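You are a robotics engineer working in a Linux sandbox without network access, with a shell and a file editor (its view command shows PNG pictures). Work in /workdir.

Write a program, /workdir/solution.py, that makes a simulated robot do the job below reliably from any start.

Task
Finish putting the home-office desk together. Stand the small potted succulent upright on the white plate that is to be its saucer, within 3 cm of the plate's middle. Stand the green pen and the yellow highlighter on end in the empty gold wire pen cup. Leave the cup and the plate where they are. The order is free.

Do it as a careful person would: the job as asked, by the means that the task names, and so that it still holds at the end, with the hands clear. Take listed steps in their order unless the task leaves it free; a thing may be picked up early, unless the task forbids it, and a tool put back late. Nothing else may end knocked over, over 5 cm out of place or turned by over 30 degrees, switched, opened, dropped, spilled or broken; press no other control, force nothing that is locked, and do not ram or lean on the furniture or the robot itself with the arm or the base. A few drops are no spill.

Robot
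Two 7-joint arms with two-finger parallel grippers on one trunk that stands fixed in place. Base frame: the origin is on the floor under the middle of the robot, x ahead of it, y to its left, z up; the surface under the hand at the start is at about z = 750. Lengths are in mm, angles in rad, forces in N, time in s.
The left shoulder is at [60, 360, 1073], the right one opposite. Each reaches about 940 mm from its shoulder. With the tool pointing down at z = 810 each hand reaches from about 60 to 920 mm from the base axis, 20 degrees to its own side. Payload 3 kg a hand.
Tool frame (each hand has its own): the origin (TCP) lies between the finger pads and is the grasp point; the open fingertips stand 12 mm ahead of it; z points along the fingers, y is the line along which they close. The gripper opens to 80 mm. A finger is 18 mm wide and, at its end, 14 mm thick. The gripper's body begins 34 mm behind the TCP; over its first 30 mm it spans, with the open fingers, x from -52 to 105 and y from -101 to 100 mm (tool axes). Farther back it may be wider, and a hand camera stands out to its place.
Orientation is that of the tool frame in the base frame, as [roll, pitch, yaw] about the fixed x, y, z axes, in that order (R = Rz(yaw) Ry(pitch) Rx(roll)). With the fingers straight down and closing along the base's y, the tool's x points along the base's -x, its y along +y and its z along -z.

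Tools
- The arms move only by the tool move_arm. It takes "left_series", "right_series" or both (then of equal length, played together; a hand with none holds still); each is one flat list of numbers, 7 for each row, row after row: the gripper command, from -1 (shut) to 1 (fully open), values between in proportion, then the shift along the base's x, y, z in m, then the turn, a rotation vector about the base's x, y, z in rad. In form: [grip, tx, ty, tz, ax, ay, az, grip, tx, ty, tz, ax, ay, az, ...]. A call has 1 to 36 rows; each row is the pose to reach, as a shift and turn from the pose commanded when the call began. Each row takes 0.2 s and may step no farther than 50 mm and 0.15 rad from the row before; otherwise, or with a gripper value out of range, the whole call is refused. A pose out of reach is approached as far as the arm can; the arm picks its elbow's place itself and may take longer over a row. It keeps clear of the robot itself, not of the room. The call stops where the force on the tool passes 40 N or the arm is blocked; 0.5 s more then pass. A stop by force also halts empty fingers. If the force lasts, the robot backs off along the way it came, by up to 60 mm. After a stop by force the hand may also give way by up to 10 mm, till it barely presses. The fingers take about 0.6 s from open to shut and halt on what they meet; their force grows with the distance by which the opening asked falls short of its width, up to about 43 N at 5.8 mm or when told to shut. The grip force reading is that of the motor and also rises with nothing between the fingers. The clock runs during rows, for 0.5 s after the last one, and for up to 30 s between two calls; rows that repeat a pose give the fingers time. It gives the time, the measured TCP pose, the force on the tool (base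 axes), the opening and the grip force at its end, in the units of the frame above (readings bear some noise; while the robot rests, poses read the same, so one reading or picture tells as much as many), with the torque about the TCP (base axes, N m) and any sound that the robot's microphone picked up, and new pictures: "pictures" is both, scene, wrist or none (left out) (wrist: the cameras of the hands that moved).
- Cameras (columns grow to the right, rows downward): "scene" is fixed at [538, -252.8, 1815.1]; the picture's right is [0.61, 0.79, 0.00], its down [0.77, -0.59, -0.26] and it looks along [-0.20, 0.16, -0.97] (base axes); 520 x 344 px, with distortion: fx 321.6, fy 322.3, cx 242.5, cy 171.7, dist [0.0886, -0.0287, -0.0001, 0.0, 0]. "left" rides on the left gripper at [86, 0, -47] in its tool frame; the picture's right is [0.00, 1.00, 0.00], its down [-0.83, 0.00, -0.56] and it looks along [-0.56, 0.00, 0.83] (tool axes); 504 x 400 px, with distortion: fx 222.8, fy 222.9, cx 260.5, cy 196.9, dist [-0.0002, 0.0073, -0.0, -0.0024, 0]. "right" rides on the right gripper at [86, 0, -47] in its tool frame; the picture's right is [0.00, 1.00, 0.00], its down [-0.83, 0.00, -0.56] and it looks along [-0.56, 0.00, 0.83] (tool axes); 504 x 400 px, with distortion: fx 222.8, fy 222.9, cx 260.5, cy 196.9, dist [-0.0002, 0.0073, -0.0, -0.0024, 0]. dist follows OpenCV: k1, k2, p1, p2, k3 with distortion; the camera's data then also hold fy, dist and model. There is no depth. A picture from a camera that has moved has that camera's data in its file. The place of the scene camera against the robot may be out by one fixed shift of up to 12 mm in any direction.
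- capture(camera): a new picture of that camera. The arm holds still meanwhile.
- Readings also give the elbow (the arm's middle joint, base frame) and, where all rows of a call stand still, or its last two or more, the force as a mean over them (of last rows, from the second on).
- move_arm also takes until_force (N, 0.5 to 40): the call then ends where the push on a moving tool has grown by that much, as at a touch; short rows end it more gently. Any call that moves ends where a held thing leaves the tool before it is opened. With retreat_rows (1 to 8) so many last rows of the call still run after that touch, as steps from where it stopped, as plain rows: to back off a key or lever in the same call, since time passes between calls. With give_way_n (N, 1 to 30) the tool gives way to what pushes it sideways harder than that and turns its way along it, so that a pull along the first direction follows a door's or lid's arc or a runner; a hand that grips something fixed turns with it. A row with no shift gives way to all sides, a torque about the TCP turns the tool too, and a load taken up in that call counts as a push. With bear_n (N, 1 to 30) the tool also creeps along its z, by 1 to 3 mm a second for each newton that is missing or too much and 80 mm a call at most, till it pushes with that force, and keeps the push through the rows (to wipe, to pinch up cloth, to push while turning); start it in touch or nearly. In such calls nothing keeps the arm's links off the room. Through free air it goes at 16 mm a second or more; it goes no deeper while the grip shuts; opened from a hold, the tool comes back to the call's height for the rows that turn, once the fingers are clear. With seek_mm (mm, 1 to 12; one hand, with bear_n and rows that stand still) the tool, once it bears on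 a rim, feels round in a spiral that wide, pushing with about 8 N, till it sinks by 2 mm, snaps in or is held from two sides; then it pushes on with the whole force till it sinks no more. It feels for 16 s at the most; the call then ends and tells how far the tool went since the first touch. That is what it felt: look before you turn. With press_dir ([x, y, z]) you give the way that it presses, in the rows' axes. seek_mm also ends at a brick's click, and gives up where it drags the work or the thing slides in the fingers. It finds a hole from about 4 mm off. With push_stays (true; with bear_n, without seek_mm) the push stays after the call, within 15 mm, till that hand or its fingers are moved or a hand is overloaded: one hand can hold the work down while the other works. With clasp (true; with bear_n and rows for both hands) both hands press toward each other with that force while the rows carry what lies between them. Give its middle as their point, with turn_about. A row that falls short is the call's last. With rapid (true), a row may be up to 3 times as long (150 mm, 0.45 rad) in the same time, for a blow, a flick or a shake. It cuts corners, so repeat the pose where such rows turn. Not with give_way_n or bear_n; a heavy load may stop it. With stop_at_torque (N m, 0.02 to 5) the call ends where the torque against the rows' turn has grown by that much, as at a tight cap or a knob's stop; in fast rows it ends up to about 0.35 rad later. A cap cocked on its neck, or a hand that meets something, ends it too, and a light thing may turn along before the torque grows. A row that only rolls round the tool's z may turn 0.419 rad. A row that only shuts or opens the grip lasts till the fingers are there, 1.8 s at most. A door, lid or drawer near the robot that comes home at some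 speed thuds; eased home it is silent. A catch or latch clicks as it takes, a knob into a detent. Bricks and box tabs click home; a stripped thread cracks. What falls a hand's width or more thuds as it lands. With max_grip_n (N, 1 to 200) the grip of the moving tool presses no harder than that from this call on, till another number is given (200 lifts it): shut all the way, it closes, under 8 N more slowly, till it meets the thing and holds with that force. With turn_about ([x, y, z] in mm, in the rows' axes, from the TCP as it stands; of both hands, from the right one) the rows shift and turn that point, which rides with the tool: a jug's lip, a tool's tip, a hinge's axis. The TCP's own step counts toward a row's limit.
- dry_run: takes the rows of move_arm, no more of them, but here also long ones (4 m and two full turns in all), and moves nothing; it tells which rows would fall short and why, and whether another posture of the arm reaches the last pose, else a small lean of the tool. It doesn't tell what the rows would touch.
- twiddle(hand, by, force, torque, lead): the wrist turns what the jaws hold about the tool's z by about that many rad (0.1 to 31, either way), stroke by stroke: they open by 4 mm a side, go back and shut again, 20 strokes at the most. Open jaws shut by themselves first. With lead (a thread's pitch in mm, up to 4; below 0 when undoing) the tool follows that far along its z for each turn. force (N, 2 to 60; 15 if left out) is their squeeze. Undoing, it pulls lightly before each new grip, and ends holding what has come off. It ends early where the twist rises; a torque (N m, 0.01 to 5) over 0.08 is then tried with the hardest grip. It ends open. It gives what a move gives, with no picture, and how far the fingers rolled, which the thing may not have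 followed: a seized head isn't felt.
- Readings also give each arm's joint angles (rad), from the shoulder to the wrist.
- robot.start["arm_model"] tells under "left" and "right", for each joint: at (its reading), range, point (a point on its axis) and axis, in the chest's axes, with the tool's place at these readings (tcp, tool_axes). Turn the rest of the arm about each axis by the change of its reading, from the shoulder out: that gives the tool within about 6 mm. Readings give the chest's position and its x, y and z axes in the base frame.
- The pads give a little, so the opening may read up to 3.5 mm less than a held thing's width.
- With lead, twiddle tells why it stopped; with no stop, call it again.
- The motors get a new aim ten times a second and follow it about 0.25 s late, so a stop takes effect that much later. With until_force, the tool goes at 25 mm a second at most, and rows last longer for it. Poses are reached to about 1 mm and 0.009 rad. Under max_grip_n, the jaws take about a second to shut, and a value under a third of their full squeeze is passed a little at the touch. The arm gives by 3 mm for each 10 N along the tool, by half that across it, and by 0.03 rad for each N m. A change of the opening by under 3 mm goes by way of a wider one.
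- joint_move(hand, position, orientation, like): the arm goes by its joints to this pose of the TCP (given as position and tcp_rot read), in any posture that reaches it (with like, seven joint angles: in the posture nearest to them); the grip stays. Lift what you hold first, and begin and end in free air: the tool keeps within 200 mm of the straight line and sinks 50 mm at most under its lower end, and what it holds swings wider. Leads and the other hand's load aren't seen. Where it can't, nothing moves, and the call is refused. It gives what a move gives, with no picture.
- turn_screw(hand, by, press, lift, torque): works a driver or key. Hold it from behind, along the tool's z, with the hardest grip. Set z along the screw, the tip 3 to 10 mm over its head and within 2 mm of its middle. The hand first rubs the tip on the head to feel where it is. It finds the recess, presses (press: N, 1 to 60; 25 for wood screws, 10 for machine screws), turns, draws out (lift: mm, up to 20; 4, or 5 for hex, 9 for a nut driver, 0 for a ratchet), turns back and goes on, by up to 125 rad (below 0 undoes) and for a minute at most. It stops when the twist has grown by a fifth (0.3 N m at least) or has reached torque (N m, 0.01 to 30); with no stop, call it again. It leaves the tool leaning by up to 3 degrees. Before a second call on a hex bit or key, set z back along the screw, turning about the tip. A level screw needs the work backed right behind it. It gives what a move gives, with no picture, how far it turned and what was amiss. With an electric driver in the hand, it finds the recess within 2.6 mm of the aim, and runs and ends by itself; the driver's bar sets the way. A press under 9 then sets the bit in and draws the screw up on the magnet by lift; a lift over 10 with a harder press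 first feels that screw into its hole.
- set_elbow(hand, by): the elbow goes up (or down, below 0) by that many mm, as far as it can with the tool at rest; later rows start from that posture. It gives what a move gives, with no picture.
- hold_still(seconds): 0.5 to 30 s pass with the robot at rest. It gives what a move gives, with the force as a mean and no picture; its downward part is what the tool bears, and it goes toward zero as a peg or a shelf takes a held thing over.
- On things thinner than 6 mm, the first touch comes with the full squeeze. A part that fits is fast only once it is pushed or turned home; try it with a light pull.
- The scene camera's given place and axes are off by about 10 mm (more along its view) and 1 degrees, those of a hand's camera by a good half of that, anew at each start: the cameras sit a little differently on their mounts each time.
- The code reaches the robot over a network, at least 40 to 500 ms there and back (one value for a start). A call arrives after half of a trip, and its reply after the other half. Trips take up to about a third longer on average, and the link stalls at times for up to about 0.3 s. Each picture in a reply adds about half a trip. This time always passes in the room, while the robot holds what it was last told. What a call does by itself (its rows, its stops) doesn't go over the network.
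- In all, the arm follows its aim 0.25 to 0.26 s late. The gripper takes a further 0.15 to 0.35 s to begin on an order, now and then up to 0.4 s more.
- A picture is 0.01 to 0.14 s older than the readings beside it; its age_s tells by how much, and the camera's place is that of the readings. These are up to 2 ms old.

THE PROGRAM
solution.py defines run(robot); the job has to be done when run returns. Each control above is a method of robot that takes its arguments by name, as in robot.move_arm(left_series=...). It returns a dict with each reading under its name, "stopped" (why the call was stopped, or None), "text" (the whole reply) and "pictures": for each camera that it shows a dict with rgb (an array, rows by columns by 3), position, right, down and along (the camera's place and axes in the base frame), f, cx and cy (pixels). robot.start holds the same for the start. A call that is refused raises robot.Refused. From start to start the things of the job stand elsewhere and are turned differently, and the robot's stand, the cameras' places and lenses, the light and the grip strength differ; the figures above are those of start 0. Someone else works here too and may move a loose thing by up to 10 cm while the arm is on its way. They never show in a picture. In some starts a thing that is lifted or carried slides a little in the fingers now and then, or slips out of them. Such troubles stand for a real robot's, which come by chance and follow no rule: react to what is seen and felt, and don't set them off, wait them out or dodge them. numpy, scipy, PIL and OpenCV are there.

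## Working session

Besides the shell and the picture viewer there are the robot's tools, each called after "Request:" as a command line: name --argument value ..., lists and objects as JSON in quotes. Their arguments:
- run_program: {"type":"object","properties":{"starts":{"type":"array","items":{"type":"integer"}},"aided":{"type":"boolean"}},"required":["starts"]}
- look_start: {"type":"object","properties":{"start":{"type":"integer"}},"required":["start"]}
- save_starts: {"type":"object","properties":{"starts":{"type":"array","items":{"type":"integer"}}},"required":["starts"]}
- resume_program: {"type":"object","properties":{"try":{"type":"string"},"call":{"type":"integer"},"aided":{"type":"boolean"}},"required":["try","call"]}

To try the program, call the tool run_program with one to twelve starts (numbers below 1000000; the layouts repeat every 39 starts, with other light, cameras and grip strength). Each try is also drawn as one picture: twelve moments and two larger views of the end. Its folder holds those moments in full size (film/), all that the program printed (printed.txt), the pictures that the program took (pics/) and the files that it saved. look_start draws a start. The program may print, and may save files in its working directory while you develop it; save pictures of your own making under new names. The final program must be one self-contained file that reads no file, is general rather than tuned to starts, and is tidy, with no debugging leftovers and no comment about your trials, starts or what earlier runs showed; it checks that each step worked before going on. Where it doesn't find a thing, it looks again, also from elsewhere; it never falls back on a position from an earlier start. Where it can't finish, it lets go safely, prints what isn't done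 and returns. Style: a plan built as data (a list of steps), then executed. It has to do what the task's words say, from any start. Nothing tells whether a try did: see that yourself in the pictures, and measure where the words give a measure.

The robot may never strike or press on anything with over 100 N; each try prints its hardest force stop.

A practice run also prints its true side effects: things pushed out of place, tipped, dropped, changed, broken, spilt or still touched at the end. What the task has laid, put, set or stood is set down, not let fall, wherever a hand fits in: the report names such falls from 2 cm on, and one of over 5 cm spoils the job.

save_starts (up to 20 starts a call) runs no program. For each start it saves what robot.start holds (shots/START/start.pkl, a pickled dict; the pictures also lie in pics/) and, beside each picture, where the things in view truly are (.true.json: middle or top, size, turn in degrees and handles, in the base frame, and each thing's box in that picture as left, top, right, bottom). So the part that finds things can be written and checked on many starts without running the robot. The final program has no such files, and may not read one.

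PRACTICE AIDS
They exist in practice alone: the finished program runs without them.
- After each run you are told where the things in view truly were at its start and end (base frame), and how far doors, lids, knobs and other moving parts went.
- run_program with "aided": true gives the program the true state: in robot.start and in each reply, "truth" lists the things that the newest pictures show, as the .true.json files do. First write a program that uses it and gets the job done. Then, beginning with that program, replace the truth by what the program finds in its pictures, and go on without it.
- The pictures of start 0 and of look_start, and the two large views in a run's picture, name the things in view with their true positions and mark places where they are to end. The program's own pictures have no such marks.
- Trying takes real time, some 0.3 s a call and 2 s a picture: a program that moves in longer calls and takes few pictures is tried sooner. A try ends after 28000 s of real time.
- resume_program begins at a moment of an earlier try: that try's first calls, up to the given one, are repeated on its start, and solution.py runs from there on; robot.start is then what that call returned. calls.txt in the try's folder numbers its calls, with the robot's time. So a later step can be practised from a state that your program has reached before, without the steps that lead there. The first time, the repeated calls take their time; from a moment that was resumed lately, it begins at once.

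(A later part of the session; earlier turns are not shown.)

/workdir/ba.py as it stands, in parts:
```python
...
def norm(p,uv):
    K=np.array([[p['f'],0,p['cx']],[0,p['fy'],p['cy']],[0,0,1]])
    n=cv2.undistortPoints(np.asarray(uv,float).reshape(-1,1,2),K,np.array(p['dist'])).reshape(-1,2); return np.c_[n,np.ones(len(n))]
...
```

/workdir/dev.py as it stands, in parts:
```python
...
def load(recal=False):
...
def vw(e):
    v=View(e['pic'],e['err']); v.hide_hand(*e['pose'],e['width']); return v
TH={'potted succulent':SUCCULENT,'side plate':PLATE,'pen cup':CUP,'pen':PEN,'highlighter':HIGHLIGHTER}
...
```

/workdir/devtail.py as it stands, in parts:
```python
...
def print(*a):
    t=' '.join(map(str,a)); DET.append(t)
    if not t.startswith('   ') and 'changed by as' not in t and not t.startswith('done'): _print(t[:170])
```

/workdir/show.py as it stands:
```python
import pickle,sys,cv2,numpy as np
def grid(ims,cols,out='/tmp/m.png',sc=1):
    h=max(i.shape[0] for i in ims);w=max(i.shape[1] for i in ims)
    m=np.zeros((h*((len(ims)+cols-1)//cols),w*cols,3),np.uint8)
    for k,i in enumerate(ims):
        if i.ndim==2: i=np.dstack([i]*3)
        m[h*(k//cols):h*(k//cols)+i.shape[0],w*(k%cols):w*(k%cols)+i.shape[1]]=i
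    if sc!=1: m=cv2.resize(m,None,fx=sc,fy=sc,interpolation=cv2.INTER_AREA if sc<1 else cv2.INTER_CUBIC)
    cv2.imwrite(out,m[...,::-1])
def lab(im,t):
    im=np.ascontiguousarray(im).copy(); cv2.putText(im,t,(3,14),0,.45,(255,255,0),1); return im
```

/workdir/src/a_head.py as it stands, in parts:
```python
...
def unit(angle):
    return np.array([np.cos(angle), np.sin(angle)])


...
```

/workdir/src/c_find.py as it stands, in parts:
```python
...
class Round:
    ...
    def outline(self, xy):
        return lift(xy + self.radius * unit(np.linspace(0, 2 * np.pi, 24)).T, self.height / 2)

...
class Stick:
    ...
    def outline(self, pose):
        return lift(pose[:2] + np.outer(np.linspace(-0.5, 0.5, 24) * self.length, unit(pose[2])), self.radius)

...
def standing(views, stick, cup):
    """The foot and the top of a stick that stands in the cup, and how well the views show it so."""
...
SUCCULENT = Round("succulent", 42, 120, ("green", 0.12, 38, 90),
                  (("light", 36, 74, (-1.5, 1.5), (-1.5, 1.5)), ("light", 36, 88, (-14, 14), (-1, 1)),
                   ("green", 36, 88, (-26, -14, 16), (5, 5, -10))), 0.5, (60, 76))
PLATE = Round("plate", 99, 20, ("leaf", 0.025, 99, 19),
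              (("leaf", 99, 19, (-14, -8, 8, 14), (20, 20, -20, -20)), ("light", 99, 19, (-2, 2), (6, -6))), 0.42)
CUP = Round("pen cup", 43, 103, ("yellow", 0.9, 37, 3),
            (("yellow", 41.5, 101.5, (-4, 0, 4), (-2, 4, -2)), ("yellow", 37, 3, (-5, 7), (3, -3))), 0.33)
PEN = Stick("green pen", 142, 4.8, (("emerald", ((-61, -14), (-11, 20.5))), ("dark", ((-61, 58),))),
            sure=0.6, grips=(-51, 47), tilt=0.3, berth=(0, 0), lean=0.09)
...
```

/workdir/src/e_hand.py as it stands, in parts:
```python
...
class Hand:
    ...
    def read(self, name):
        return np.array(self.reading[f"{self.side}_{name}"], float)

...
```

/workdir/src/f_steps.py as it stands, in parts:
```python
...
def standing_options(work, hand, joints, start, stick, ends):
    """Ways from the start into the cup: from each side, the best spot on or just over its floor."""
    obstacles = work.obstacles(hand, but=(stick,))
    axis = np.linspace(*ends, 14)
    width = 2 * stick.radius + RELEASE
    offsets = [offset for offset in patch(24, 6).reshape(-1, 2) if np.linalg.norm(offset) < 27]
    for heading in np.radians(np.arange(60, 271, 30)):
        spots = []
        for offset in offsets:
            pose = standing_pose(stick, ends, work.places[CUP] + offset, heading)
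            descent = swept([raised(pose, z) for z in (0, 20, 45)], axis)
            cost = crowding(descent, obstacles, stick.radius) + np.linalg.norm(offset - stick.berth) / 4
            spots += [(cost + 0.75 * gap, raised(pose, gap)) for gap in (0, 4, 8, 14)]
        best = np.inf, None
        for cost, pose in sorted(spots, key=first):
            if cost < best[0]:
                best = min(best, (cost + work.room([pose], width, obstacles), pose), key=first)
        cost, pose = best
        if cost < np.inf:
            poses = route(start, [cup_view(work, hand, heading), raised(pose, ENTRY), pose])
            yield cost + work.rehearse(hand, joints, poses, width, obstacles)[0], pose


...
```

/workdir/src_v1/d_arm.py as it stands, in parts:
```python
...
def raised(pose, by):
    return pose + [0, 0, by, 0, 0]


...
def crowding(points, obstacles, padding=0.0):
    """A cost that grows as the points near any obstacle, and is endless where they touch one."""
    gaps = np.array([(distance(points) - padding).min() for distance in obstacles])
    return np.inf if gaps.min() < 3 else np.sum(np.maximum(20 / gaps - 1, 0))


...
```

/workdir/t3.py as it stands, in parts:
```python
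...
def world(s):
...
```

```bash
cd /workdir; cat t8.py; python t8.py 010; python t8.py 009; cat t5.py; cat t3.py; ls runs | tail -30 | tr '\n' ' '
```

```text
from dev import *
import re
for d in sorted(glob.glob(f'runs/{sys.argv[1]}_*'),key=lambda d:int(d.split('start')[1])):
    log=pickle.load(open(d+'/log.pkl','rb')); det=open(d+'/det.txt').read().split('\n'); T=log[-1]['T']
    c=np.array(T['pen cup']['centre'][:2]); p=T['pen']
    st=[l for l in det if 'standing green' in l]
    rel=[e for e in log if e['tag']=='cup_is_round' and 'pen' in e['held']]
    r=rel[-1]; way=r['pose'][1]
    print(d[5:],'pen',np.array(p['centre'])-[*c,0],'tilt',p['tilt'],p['foot_top_z'],'| at release',np.array(r['T']['pen']['centre'])-[*c,0],r['T']['pen']['foot_top_z'],r['T']['pen']['tilt'],'hd',round(np.degrees(r['p5'][3])),'|',st[-1][21:] if st else None, '|',[l.split()[-1] for l in det if 'standing y' in l], [l.split()[3][0] for l in det if 'cup round' in l])
010_start16 pen [ -2.  27. 824.] tilt 99 [753.0, 895.0] | at release [  0.  24. 825.] [754.0, 896.0] 95 hd 120 |  [646.93 178.17 753.  ] [643.18 194.97 893.95] 0.57 | ['0.76', '0.76'] ['T', 'T']
010_start17 pen [-14.  24. 824.] tilt 99 [753.0, 895.0] | at release [-12.  20. 825.] [754.0, 896.0] 95 hd 120 |  [550.85 154.56 753.  ] [527.76 201.97 884.84] 0.48 | ['0.78', '0.75'] ['T', 'T']
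010_start18 pen [  4.  16. 814.] tilt 62 [750.0, 878.0] | at release [-22.  15. 825.] [754.0, 896.0] 95 hd 120 |  [517.38 179.95 753.  ] [589.89 172.26 874.85] 0.63 | ['0.77', '0.72'] ['T', 'T']
010_start19 pen [ -9.  18. 822.] tilt 86 [752.0, 891.0] | at release [ -1.   8. 825.] [754.0, 896.0] 95 hd 90 |  [494.73 155.47 753.  ] [489.17 203.77 886.42] 0.69 | ['0.29', '0.27', '0.30', '0.26', '0.82'] ['T', 'T']
010_start20 pen [ -6.  21. 822.] tilt 108 [752.0, 891.0] | at release [  0.   5. 825.] [754.0, 896.0] 95 hd 90 |  [555.92 160.53 753.  ] [540.47 200.98 888.24] 0.46 | ['0.29', '0.32', '0.31', '0.75'] ['T', 'T']
010_start21 pen [ -5. -14. 808.] tilt 56 [747.0, 870.0] | at release [ 11. -19. 825.] [754.0, 896.0] 94 hd 270 |  [625.2  133.77 753.  ] [555.12 167.9  871.69] 0.46 | ['0.87', '0.70'] ['T', 'T']
010_start22 pen [ -5.   9. 808.] tilt 61 [746.0, 869.0] | at release [-22.   7. 826.] [755.0, 897.0] 95 hd 120 |  [562.75 159.61 753.  ] [638.04 178.98 871.83] 0.68 | ['0.87', '0.83'] ['T', 'T']
010_start23 pen [  8. -13. 814.] tilt 57 [751.0, 876.0] | at release [-15. -20. 825.] [754.0, 896.0] 95 hd 270 |  [472.81 134.   753.  ] [542.3  159.84 874.11] 0.58 | ['0.85', '0.80'] ['T', 'T']
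010_start24 pen [  6.  -6. 809.] tilt 56 [748.0, 870.0] | at release [-13. -21. 825.] [754.0, 896.0] 94 hd 270 |  [531.71 126.95 753.  ] [584.62 183.78 871.89] 0.63 | ['0.85', '0.85'] ['T', 'T']
010_start25 pen [ -3.  10. 808.] tilt 125 [747.0, 869.0] | at release [-24.   7. 825.] [753.0, 896.0] 87 hd 120 |  [512.47 167.79 753.  ] [587.83 176.91 873.  ] 0.73 | ['0.86', '0.85', '0.78'] ['T', 'T']
009_start0 pen [-15.  23. 824.] tilt 101 [753.0, 895.0] | at release [-13.  15. 825.] [754.0, 896.0] 94 hd 120 |  [535.96 212.94 753.  ] [532.34 249.11 890.27] 0.57 | ['0.84', '0.81'] ['T', 'T']
009_start1 pen [ -4.  25. 824.] tilt 101 [753.0, 895.0] | at release [ -2.  15. 825.] [754.0, 896.0] 93 hd 90 |  [546.37 117.22 753.  ] [547.26 149.78 891.21] 0.73 | ['0.80', '0.80'] ['T', 'T']
009_start2 pen [ -4.  25. 824.] tilt 95 [753.0, 895.0] | at release [ -2.  15. 825.] [754.0, 896.0] 93 hd 90 |  [495.53 218.96 753.  ] [498.79 250.76 891.36] 0.68 | ['0.86', '0.83'] ['T', 'T']
009_start4 pen [-15.  23. 824.] tilt 100 [753.0, 895.0] | at release [-10.  17. 825.] [754.0, 896.0] 93 hd 120 |  [535.67 178.72 753.  ] [530.51 188.16 894.59] 0.46 | ['0.86', '0.76'] ['T', 'T']
009_start5 pen [ -7.   2. 807.] tilt 62 [746.0, 869.0] | at release [ -9.  25. 825.] [754.0, 897.0] 86 hd 90 |  [588.91 146.47 753.  ] [596.63  66.46 870.06] 0.73 | ['0.87', '0.65'] ['T', 'T']
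009_start6 pen [-13.  -3. 813.] tilt 55 [752.0, 875.0] | at release [ -4.  27. 825.] [754.0, 896.0] 85 hd 90 |  [601.66 185.51 753.  ] [578.4  127.82 880.65] 0.63 | ['0.87', '0.87', '0.68'] ['T', 'T']
009_start9 pen [-14.  17. 822.] tilt 108 [752.0, 891.0] | at release [-10.  11. 832.] [761.0, 902.0] 101 hd 120 |  [591.52 148.11 753.  ] [576.29 199.22 884.6 ] 0.61 | ['0.82', '0.79'] ['T', 'T']
009_start10 pen [ -9.  -8. 813.] tilt 57 [751.0, 876.0] | at release [-14.  15. 825.] [754.0, 896.0] 87 hd 120 |  [535.51 177.1  753.  ] [548.35 120.74 882.7 ] 0.59 | ['0.79', '0.60'] ['T', 'T']
009_start11 pen [-15.  22. 823.] tilt 78 [753.0, 894.0] | at release [-11.  11. 825.] [754.0, 896.0] 87 hd 120 |  [536.82 166.97 753.  ] [535.24 196.46 891.9 ] 0.53 | ['0.82', '0.82', '0.79'] ['T', 'T']
009_start12 pen [-16.  24. 824.] tilt 97 [753.0, 896.0] | at release [-17.  19. 825.] [754.0, 896.0] 93 hd 120 |  [527.17 226.59 753.  ] [533.51 241.42 894.08] 0.56 | ['0.89', '0.81'] ['T', 'T']
009_start13 pen [ -1.   4. 807.] tilt 56 [746.0, 868.0] | at release [  0.  23. 825.] [754.0, 896.0] 88 hd 90 |  [557.49 146.25 753.  ] [540.23  66.77 869.4 ] 0.75 | ['0.77', '0.55'] ['T', 'T']
009_start14 pen [-15.  25. 824.] tilt 99 [753.0, 895.0] | at release [-10.  20. 825.] [754.0, 896.0] 93 hd 120 |  [545.05 182.52 753.  ] [523.73 193.59 892.95] 0.32 | ['0.87', '0.80'] ['T', 'T']
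from dev import *
import sys
for run in sys.argv[1:]:
  log=L(run)
  idx=[i for i,e in enumerate(log) if e['tag']=='look_into_cup']
  groups=[]
  for i in idx:
    if groups and groups[-1][-1]==i-1: groups[-1].append(i)
    else: groups.append([i])
  for g in groups:
    vs=[vw(log[i]) for i in g]; T=log[g[-1]]['T']; c0=np.array(T['pen cup']['centre'][:2])
    cup=np.mean([CUP.fit(v,c0)[0] for v in vs],0)
    out=f'{run} {g[0]} cup{cup-c0}'
    for k in ['highlighter','pen']:
      t=time.time(); ends,fit=standing(vs,TH[k],cup); c=np.array(T[k]['centre']); inn=np.linalg.norm(c[:2]-c0)<40
      lean=np.degrees(np.arccos((ends[1,2]-ends[0,2])/TH[k].length)); ft=T[k]['foot_top_z']
      out+=f" | {k[:3]} {'IN ' if inn else 'out'} {fit:.2f}"+(f" err{ends.mean(0)-c} lean {lean:.0f}" if inn else '')
    print(out)
from dev import *
class R: pass
def world(s):
    r=R(); r.start=pickle.load(open(f'shots/{s}/start.pkl','rb')); w=Workplace(r); T={}
    for c in ['scene','left','right']:
        for t in json.load(open(f'shots/{s}/pics/000_{c}.true.json'))['things']:
            if 'centre' in t and 'size' in t: T[t['name']]=t
    for n,th in TH.items():
        if n in T: w.places[th]=np.r_[T[n]['centre'][:2],np.radians(T[n]['yaw'])][:3 if isinstance(th,Stick) else 2]
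    for h in w.hands:
        g=h.own(PARK); q=h.arm.follow(h.read('joint angles'),route(h.pose,[h.own(VIEWPOINTS[0]),g]))[0][-1]
        h.reading[h.side+'_joint angles']=q; h.reading[h.side+'_position']=g[:3]; h.reading[h.side+'_tcp_rot']=Rotation.from_matrix(tool_axes(g)).as_euler('xyz')
    return w
import dev
_ch=cheapest
LAST=[]
def cheapest(o,what):
    o=list(o); LAST[:]=sorted(x[0] for x in o); return _ch(o,what)
dev.cheapest=cheapest
if __name__=='__main__':
  for s in range(int(sys.argv[1]),int(sys.argv[2]),2):
    w=world(s); out=[s]; t0=time.time()
    if len(w.places)<5: print(s,'missing',[t.name for t in THINGS if t not in w.places]); continue
    try: h,g=cheapest(plant_options(w),'x'); out+=[f'pot c={LAST[0]:.1f}']
    except Trouble: out+=['POT FAIL']
    w.places[SUCCULENT]=w.places[PLATE]
    for st in(HIGHLIGHTER,PEN):
        try:
            h,grip,hd,tilt=plan_stick(w,st); c=LAST[0]
            g=stick_grasp(st,w.places[st],grip,hd,tilt); hi=at_height(g,TRAVEL)
            q=h.arm.follow(h.read('joint angles'),route(h.pose,[at_height(h.pose,TRAVEL),hi,g,hi]))[0][-1]
            ends=ends_in_hand(st,w.places[st],g)
            p,=cheapest(standing_options(w,h,q,hi,st,ends),'x')
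            foot=swept([p],free_end(ends))[0]-np.append(w.places[CUP],0)
            w.in_cup[st]=np.array([foot,foot+UP*st.length]); ph=at_height(p,TRAVEL)
            f=h.arm.follow(q,route(hi,[cup_view(w,h,p[3]),raised(p,ENTRY),p,ph,np.append(ph[:4],-.15),h.own(PARK)]))
            dq=abs(f[0][-1]-h.read('joint angles')).max() if f else -1
            out+=[f'| {h.side[0]} g{grip} hd {np.degrees(hd):.0f} t {tilt:.2f} c={c:.1f} cup hd {np.degrees(p[3]):.0f} c={LAST[0]:.1f} off {foot-[0,0,753]} dq {dq:.1f}']
        except Trouble: out+=['| FAIL']
        del w.places[st]
    print(*out,round(time.time()-t0))
006_start6 006_start7 006_start8 007_start7 008_start15 008_start3 008_start7 008_start8 009_start0 009_start1 009_start10 009_start11 009_start12 009_start13 009_start14 009_start2 009_start4 009_start5 009_start6 009_start9 010_start16 010_start17 010_start18 010_start19 010_start20 010_start21 010_start22 010_start23 010_start24 010_start25 
```

```bash
cd /workdir; cat > t12.py <<'E'
from dev import *
for d in sorted(glob.glob(f'runs/{sys.argv[1]}_*'),key=lambda d:int(d.split('start')[1])):
    log=pickle.load(open(d+'/log.pkl','rb')); T=log[-1]['T']
    c=np.array([*T['pen cup']['centre'][:2],0]); out=[d[5:]]
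    for k in ('highlighter','pen'):
        r=[e for e in log if e['tag']=='cup_is_round' and k in e['held']][-1]
        out+=[k[:3],r['hand'][0],'hd',round(np.degrees(r['p5'][3])),'tilt',r['p5'][4].round(2),'tcp',(r['p5'][:3]-c).round(),'rel',np.array(r['T'][k]['centre'])-c,'end',np.array(T[k]['centre'])-c,'|']
    print(*out, 'est',[ (v.round().tolist()) for v in r['in_cup'].values()])
E
python t12.py 010; python t12.py 009
```

```text
010_start16 hig l hd 120 tilt -1.12 tcp [-10.   9. 862.] rel [ -5.   1. 815.] end [ -4.  -2. 815.] | pen l hd 120 tilt -1.37 tcp [ -7.  36. 875.] rel [  0.  24. 825.] end [ -2.  27. 824.] | est [[[-3.0, -4.0, 753.0], [-4.0, 1.0, 875.0]]]
010_start17 hig l hd 120 tilt -0.96 tcp [ -4.   7. 864.] rel [  1.  -2. 815.] end [  1.  -5. 815.] | pen l hd 120 tilt -1.37 tcp [-20.  32. 874.] rel [-12.  20. 825.] end [-14.  24. 824.] | est [[[4.0, -4.0, 753.0], [1.0, -5.0, 875.0]]]
010_start18 hig l hd 120 tilt -1.11 tcp [ -8.  14. 866.] rel [ -4.   6. 815.] end [ -2.   3. 815.] | pen l hd 120 tilt -1.37 tcp [-30.  26. 874.] rel [-22.  15. 825.] end [  4.  16. 814.] | est [[[1.0, 2.0, 753.0], [-4.0, 3.0, 875.0]]]
010_start19 hig r hd 270 tilt -1.12 tcp [ 16. -12. 873.] rel [ 15.  -3. 822.] end [ 16.  -2. 815.] | pen l hd 90 tilt -1.35 tcp [ -1.  22. 874.] rel [ -1.   8. 825.] end [ -9.  18. 822.] | est []
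010_start20 hig r hd 270 tilt -0.95 tcp [ 18. -20. 866.] rel [ 18. -11. 815.] end [ 18. -11. 815.] | pen l hd 90 tilt -1.37 tcp [  1.  18. 872.] rel [  0.   5. 825.] end [ -6.  21. 822.] | est []
010_start21 hig l hd 120 tilt -1.12 tcp [ -9.  12. 867.] rel [ -4.   4. 815.] end [ -3.   2. 815.] | pen r hd 270 tilt -1.35 tcp [ 12. -34. 876.] rel [ 11. -19. 825.] end [ -5. -14. 808.] | est [[[-2.0, 1.0, 753.0], [-2.0, 2.0, 875.0]]]
010_start22 hig r hd 270 tilt -1.11 tcp [  0. -11. 867.] rel [  0.  -2. 815.] end [  5. -17. 814.] | pen l hd 120 tilt -1.37 tcp [-29.  19. 874.] rel [-22.   7. 826.] end [ -5.   9. 808.] | est [[[1.0, 1.0, 753.0], [1.0, 0.0, 875.0]]]
010_start23 hig l hd 90 tilt -0.97 tcp [  0.  10. 866.] rel [  1.   0. 815.] end [  2.  -2. 815.] | pen r hd 270 tilt -1.36 tcp [-14. -35. 873.] rel [-15. -20. 825.] end [  8. -13. 814.] | est [[[4.0, -2.0, 753.0], [3.0, -4.0, 875.0]]]
010_start24 hig l hd 120 tilt -1.11 tcp [ -8.  12. 868.] rel [ -3.   4. 815.] end [ -2.   3. 815.] | pen r hd 270 tilt -1.37 tcp [-13. -36. 875.] rel [-13. -21. 825.] end [  6.  -6. 809.] | est [[[0.0, 2.0, 753.0], [-0.0, 2.0, 875.0]]]
010_start25 hig l hd 90 tilt -1.12 tcp [  0.  15. 866.] rel [  1.   3. 815.] end [  1.  -1. 815.] | pen l hd 120 tilt -1.36 tcp [-29.  18. 880.] rel [-24.   7. 825.] end [ -3.  10. 808.] | est [[[4.0, -1.0, 753.0], [1.0, -1.0, 875.0]]]
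009_start0 hig l hd 90 tilt -0.98 tcp [ -2.   8. 865.] rel [ -2.  -2. 815.] end [ -1.  -5. 815.] | pen l hd 120 tilt -1.34 tcp [-19.  26. 875.] rel [-13.  15. 825.] end [-15.  23. 824.] | est [[[1.0, -6.0, 753.0], [-0.0, -4.0, 875.0]]]
009_start1 hig l hd 120 tilt -1.13 tcp [ -1.   3. 864.] rel [  4.  -6. 815.] end [  6.  -9. 815.] | pen l hd 90 tilt -1.33 tcp [ -2.  30. 875.] rel [ -2.  15. 825.] end [ -4.  25. 824.] | est [[[8.0, -12.0, 753.0], [5.0, -7.0, 875.0]]]
009_start2 hig l hd 120 tilt -1.13 tcp [  0.   4. 866.] rel [  5.  -5. 815.] end [  7.  -8. 815.] | pen l hd 90 tilt -1.33 tcp [ -1.  28. 874.] rel [ -2.  15. 825.] end [ -4.  25. 824.] | est [[[10.0, -8.0, 753.0], [8.0, -7.0, 875.0]]]
009_start4 hig l hd 120 tilt -1.13 tcp [ -3.   8. 867.] rel [  2.   0. 815.] end [  4.  -3. 815.] | pen l hd 120 tilt -1.33 tcp [-16.  28. 875.] rel [-10.  17. 825.] end [-15.  23. 824.] | est [[[6.0, -4.0, 753.0], [5.0, -4.0, 875.0]]]
009_start5 hig l hd 120 tilt -1.13 tcp [ -4.   7. 866.] rel [  2.  -3. 815.] end [  6.  -6. 815.] | pen l hd 90 tilt -1.2 tcp [ -8.  32. 878.] rel [ -9.  25. 825.] end [ -7.   2. 807.] | est [[[6.0, -7.0, 753.0], [6.0, -6.0, 875.0]]]
009_start6 hig r hd 270 tilt -1.14 tcp [ -2. -20. 865.] rel [ -2. -11. 815.] end [  2.  -3. 815.] | pen l hd 90 tilt -1.2 tcp [ -4.  34. 873.] rel [ -4.  27. 825.] end [-13.  -3. 813.] | est [[[-1.0, -2.0, 753.0], [-1.0, -1.0, 875.0]]]
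009_start9 hig l hd 120 tilt -1.13 tcp [ -4.   4. 867.] rel [  1.  -5. 815.] end [  3.  -9. 815.] | pen l hd 120 tilt -1.48 tcp [-20.  28. 880.] rel [-10.  11. 832.] end [-14.  17. 822.] | est [[[3.0, -7.0, 753.0], [2.0, -5.0, 875.0]]]
009_start10 hig l hd 120 tilt -1.13 tcp [ -4.   7. 863.] rel [  2.  -4. 815.] end [  6.  -8. 815.] | pen l hd 120 tilt -1.22 tcp [-17.  23. 874.] rel [-14.  15. 825.] end [ -9.  -8. 813.] | est [[[7.0, -10.0, 753.0], [6.0, -7.0, 875.0]]]
009_start11 hig r hd 270 tilt -1.01 tcp [ 18. -15. 868.] rel [ 18.  -5. 815.] end [ 18.  -1. 815.] | pen l hd 120 tilt -1.34 tcp [-17.  23. 874.] rel [-11.  11. 825.] end [-15.  22. 823.] | est [[[20.0, -3.0, 753.0], [18.0, -3.0, 875.0]]]
009_start12 hig l hd 120 tilt -1.12 tcp [ -3.  10. 866.] rel [  2.   1. 815.] end [  3.  -1. 815.] | pen l hd 120 tilt -1.33 tcp [-24.  30. 874.] rel [-17.  19. 825.] end [-16.  24. 824.] | est [[[4.0, -3.0, 753.0], [5.0, -2.0, 875.0]]]
009_start13 hig l hd 120 tilt -0.98 tcp [ -1.   6. 863.] rel [  4.  -3. 815.] end [ 11. -18. 815.] | pen l hd 90 tilt -1.25 tcp [ -0.  31. 876.] rel [  0.  23. 825.] end [ -1.   4. 807.] | est [[[8.0, -7.0, 753.0], [3.0, -6.0, 875.0]]]
009_start14 hig l hd 120 tilt -0.83 tcp [ -1.  11. 866.] rel [  4.   1. 815.] end [  5.  -1. 815.] | pen l hd 120 tilt -1.33 tcp [-16.  31. 870.] rel [-10.  20. 825.] end [-15.  25. 824.] | est [[[6.0, -2.0, 753.0], [7.0, -2.0, 875.0]]]
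```

```bash
cd /workdir; python - <<'E'
p='src/f_steps.py'; s=open(p).read()
old=s[s.index("            cost = crowding(descent, obstacles, stick.radius) + np.linalg"):s.index("        best = np.inf, None\n        for cost, pose in sorted(spots")]
new='''            miss = offset - stick.berth  # a stick that leans along the wall, not toward it, slides round the rim
            cost = np.linalg.norm(miss) / 4 + abs(miss @ unit(heading + np.pi / 2)) / 4
            cost += crowding(descent, obstacles, stick.radius)
            spots += [(cost + 0.55 * gap, raised(pose, gap)) for gap in (0, 4, 8, 14)]
'''
s=s.replace(old,new); open(p,'w').write(s)
E
(python t3.py 0 26 > /tmp/a.txt &  python t3.py 1 26 > /tmp/b.txt; wait); sort -n /tmp/a.txt /tmp/b.txt | sed 's/pot c=[0-9.]*//; s/ \+/ /g'
```

```text
0 | l g-50 hd 252 t 0.50 c=15.8 cup hd 90 c=13.0 off [18. 0. 8.] dq 0.2 | l g-51 hd 105 t 0.30 c=9.2 cup hd 120 c=6.5 off [-6. 6. 0.] dq 0.0 5
1 | l g50 hd 232 t 0.50 c=20.5 cup hd 90 c=12.4 off [18. 0. 8.] dq 0.0 | l g-51 hd -4 t 0.30 c=10.4 cup hd 120 c=7.8 off [-6. 6. 0.] dq 0.2 6
2 | l g-50 hd 262 t 0.50 c=13.6 cup hd 90 c=12.9 off [18. 0. 8.] dq 0.2 | l g-51 hd 101 t 0.30 c=10.5 cup hd 120 c=8.4 off [-6. 6. 0.] dq 0.1 5
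3 | l g50 hd 227 t 0.50 c=12.9 cup hd 90 c=12.4 off [18. 0. 8.] dq 0.1 | l g-51 hd 96 t 0.30 c=7.3 cup hd 120 c=6.3 off [-6. 6. 0.] dq 0.0 6
4 | l g-50 hd 252 t 0.50 c=13.1 cup hd 90 c=12.5 off [18. 0. 8.] dq 0.1 | l g-51 hd 252 t 0.30 c=8.0 cup hd 120 c=6.6 off [-6. 6. 0.] dq 0.1 5
5 | l g-50 hd 177 t 0.50 c=13.4 cup hd 90 c=12.3 off [18. 0. 8.] dq 0.0 | l g-51 hd 162 t 0.30 c=8.2 cup hd 120 c=7.1 off [-6. 6. 0.] dq 0.2 7
6 | r g-50 hd 312 t 0.50 c=16.9 cup hd 270 c=13.0 off [18. 0. 8.] dq 0.2 | l g47 hd 40 t 0.30 c=10.3 cup hd 120 c=9.2 off [0. 0. 0.] dq 0.1 5
7 | l g50 hd 102 t 0.50 c=12.9 cup hd 90 c=12.3 off [18. 0. 8.] dq 0.1 | l g47 hd 123 t 0.30 c=11.1 cup hd 120 c=9.8 off [ 0. -0. 0.] dq 0.1 6
8 | r g-50 hd 348 t 0.50 c=14.1 cup hd 270 c=12.5 off [18. 0. 8.] dq 0.1 | l g-51 hd 53 t 0.30 c=12.1 cup hd 120 c=8.8 off [-6. 6. 0.] dq 0.1 6
9 | l g50 hd 229 t 0.50 c=13.3 cup hd 90 c=12.4 off [18. 0. 8.] dq 0.0 | l g-51 hd 173 t 0.30 c=8.0 cup hd 120 c=6.4 off [-6. 6. 0.] dq 0.1 7
10 | l g50 hd 151 t 0.50 c=13.0 cup hd 90 c=12.3 off [18. 0. 8.] dq 0.1 | l g47 hd 214 t 0.30 c=11.2 cup hd 120 c=9.3 off [0. 0. 0.] dq 0.1 7
11 | r g50 hd 381 t 0.50 c=13.9 cup hd 270 c=12.5 off [18. 0. 8.] dq 0.0 | l g-51 hd 114 t 0.30 c=8.0 cup hd 120 c=6.6 off [-6. 6. 0.] dq 0.0 7
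12 | l g-50 hd 142 t 0.50 c=15.8 cup hd 90 c=12.3 off [18. 0. 8.] dq 0.1 | l g-51 hd 86 t 0.30 c=8.2 cup hd 120 c=6.5 off [-6. 6. 0.] dq 0.1 6
13 | l g50 hd 322 t 0.65 c=18.2 cup hd 90 c=13.6 off [18. 0. 8.] dq 0.0 | l g-51 hd 73 t 0.30 c=10.3 cup hd 120 c=7.5 off [-6. 6. 0.] dq 0.1 7
14 | l g50 hd 251 t 0.65 c=22.1 cup hd 90 c=14.4 off [18. 0. 8.] dq 0.2 | l g47 hd 186 t 0.30 c=11.0 cup hd 120 c=9.4 off [0. 0. 0.] dq 0.0 6
15 | l g50 hd 291 t 0.50 c=17.6 cup hd 90 c=12.6 off [18. 0. 8.] dq 0.1 | r g-51 hd 297 t 0.30 c=13.9 cup hd 270 c=9.8 off [ 0. -12. 0.] dq 0.1 6
16 | l g50 hd 134 t 0.50 c=12.6 cup hd 90 c=12.2 off [18. 0. 8.] dq 0.0 | l g-51 hd 247 t 0.30 c=7.2 cup hd 120 c=6.4 off [-6. 6. 0.] dq 0.2 7
17 | l g50 hd 54 t 0.50 c=15.6 cup hd 90 c=12.2 off [18. 0. 8.] dq 0.1 | l g-51 hd 97 t 0.30 c=8.6 cup hd 120 c=6.6 off [-6. 6. 0.] dq 0.0 7
18 | l g50 hd 176 t 0.50 c=13.0 cup hd 90 c=12.3 off [18. 0. 8.] dq 0.1 | l g-51 hd 152 t 0.30 c=7.6 cup hd 120 c=6.6 off [-6. 6. 0.] dq 0.0 7
19 missing ['green pen']
20 | l g50 hd 87 t 0.50 c=13.0 cup hd 90 c=12.2 off [18. 0. 8.] dq 0.1 | l g47 hd 83 t 0.30 c=10.9 cup hd 120 c=9.4 off [0. 0. 0.] dq 0.1 6
21 | l g-50 hd 222 t 0.50 c=17.3 cup hd 90 c=12.4 off [18. 0. 8.] dq 0.0 | l g47 hd 153 t 0.30 c=9.8 cup hd 120 c=9.1 off [0. 0. 0.] dq 0.1 6
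22 | r g-50 hd 347 t 0.50 c=13.5 cup hd 270 c=12.4 off [18. 0. 8.] dq 0.1 | l g47 hd 192 t 0.30 c=9.9 cup hd 120 c=9.1 off [0. 0. 0.] dq 0.1 7
23 missing ['pen cup']
24 | l g-50 hd 264 t 0.50 c=18.5 cup hd 90 c=12.5 off [18. 0. 8.] dq 0.1 | l g47 hd 117 t 0.30 c=10.4 cup hd 120 c=9.3 off [0. 0. 0.] dq 0.0 6
25 | l g-50 hd 93 t 0.50 c=14.7 cup hd 90 c=12.5 off [18. 0. 8.] dq 0.1 | l g-51 hd 27 t 0.30 c=9.5 cup hd 120 c=6.7 off [-6. 6. 0.] dq 0.1 7
```

```bash
cd /workdir; cat > t13.py <<'E'
from dev import *
res=[]
runs=sorted(glob.glob('runs/010_*'))[int(sys.argv[1])::2]
for d in runs:
    log=pickle.load(open(d+'/log.pkl','rb'))
    idx=[i for i,e in enumerate(log) if e['tag']=='extra']
    groups=[]
    for i in idx:
        if groups and groups[-1][-1]==i-1: groups[-1].append(i)
        else: groups.append([i])
    for g in groups:
        std=g[5:] if len(g)==8 else [i for i in range(g[0]-3,g[0]) if log[i]['tag']=='look_into_cup']
        if len(std)<3: continue
        T=log[g[-1]]['T']; c0=np.array(T['pen cup']['centre'][:2])
        sets={'std':std,'wide':[g[0],g[2],g[4]],'mid':g[1:4]}
        for n,s in sets.items():
            vs=[vw(log[i]) for i in s]
            fits=[CUP.fit(v,c0) for v in vs]; cup=np.mean([f[0] for f in fits],0)
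            for k in ['highlighter','pen']:
                ends,fit=standing(vs,TH[k],cup); c=np.array(T[k]['centre']); inn=np.linalg.norm(c[:2]-c0)<40
                res.append((d[-2:],n,k,inn,fit,np.linalg.norm(ends.mean(0)-c),np.linalg.norm(cup-c0),min(f[1] for f in fits)))
pickle.dump(res,open(f'/tmp/r{sys.argv[1]}.pkl','wb'))
E
(python t13.py 0 & python t13.py 1; wait); cat > t14.py <<'E'
import pickle,numpy as np
np.set_printoptions(precision=2,suppress=True,linewidth=200)
r=sum((pickle.load(open(f'/tmp/r{i}.pkl','rb')) for i in (0,1)),[])
for n in dict.fromkeys(x[1] for x in r):
  print(n,'cup err',max(x[6] for x in r if x[1]==n).round(1),'cup score',min(x[7] for x in r if x[1]==n).round(2))
  for k in ['highlighter','pen']:
    for inn in (True,False):
        a=np.array([x[4:6] for x in r if x[1]==n and x[2]==k and x[3]==inn])
        print('  ',k,inn,np.sort(a[:,0]),'err',a[:,1].max().round(1) if inn else '')
E
python t14.py
```

```text
std cup err 3.4 cup score 0.43
   highlighter True [0.7  0.72 0.75 0.75 0.75 0.76 0.77 0.78 0.78 0.8  0.82 0.83 0.85 0.85 0.85 0.86 0.87 0.87] err 3.4
   highlighter False [0.24 0.24 0.25 0.27 0.28 0.29 0.3  0.3  0.31 0.31 0.34 0.36] err 
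   pen True [0.44 0.46 0.47 0.48 0.57 0.58 0.63 0.63 0.67 0.68 0.69 0.73] err 8.5
   pen False [0. 0. 0. 0. 0. 0. 0. 0. 0. 0. 0. 0. 0. 0. 0. 0. 0. 0.] err 
wide cup err 3.2 cup score 0.48
   highlighter True [0.56 0.59 0.66 0.66 0.67 0.67 0.69 0.71 0.72 0.72 0.72 0.75 0.77 0.78 0.78 0.79 0.8  0.81] err 3.6
   highlighter False [0.26 0.28 0.29 0.29 0.3  0.3  0.31 0.31 0.31 0.32 0.34 0.38] err 
   pen True [0.36 0.36 0.45 0.48 0.54 0.54 0.55 0.61 0.62 0.63 0.65 0.67] err 8.4
   pen False [0. 0. 0. 0. 0. 0. 0. 0. 0. 0. 0. 0. 0. 0. 0. 0. 0. 0.] err 
mid cup err 4.3 cup score 0.48
   highlighter True [0.65 0.65 0.68 0.69 0.69 0.7  0.71 0.72 0.74 0.74 0.76 0.76 0.78 0.79 0.8  0.8  0.81 0.83] err 3.5
   highlighter False [0.41 0.42 0.42 0.42 0.45 0.46 0.46 0.46 0.47 0.5  0.5  0.52] err 
   pen True [0.34 0.34 0.38 0.48 0.55 0.55 0.56 0.59 0.64 0.65 0.68 0.69] err 18.1
   pen False [0.   0.   0.   0.   0.   0.   0.   0.   0.   0.   0.   0.   0.   0.   0.   0.   0.   0.02] err 
```

```bash
cd /workdir; cat > t15.py <<'E'
from t3 import *
ims=[]
for s in range(24):
    w=world(s); im=np.full((330,400,3),255,np.uint8)
    P=lambda xy:(int(200-xy[1]/2.6),int(330-(xy[0]-50)/2.6))
    for th,p in w.places.items():
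        if isinstance(th,Stick):
            o=th.outline(p); cv2.line(im,P(o[0]),P(o[-1]),(0,150,0) if th is PEN else (220,200,0),4)
        else: cv2.circle(im,P(p),int(th.radius/2.6),{PLATE:(120,120,120),CUP:(200,140,0),SUCCULENT:(0,100,100)}[th],2)
    cv2.putText(im,str(s),(5,20),0,.6,(0,0,0)); cv2.rectangle(im,(0,0),(399,329),(0,0,0))
    ims.append(im[40:260] if 0 else im)
g=np.vstack([np.hstack(ims[i:i+6]) for i in range(0,24,6)])
cv2.imwrite('/tmp/lay.png',cv2.resize(g[...,::-1],None,fx=.6,fy=.6,interpolation=cv2.INTER_AREA))
E
python t15.py; cat show.py | head -20
```

```text
import pickle,sys,cv2,numpy as np
def grid(ims,cols,out='/tmp/m.png',sc=1):
    h=max(i.shape[0] for i in ims);w=max(i.shape[1] for i in ims)
    m=np.zeros((h*((len(ims)+cols-1)//cols),w*cols,3),np.uint8)
    for k,i in enumerate(ims):
        if i.ndim==2: i=np.dstack([i]*3)
        m[h*(k//cols):h*(k//cols)+i.shape[0],w*(k%cols):w*(k%cols)+i.shape[1]]=i
    if sc!=1: m=cv2.resize(m,None,fx=sc,fy=sc,interpolation=cv2.INTER_AREA if sc<1 else cv2.INTER_CUBIC)
    cv2.imwrite(out,m[...,::-1])
def lab(im,t):
    im=np.ascontiguousarray(im).copy(); cv2.putText(im,t,(3,14),0,.45,(255,255,0),1); return im
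```

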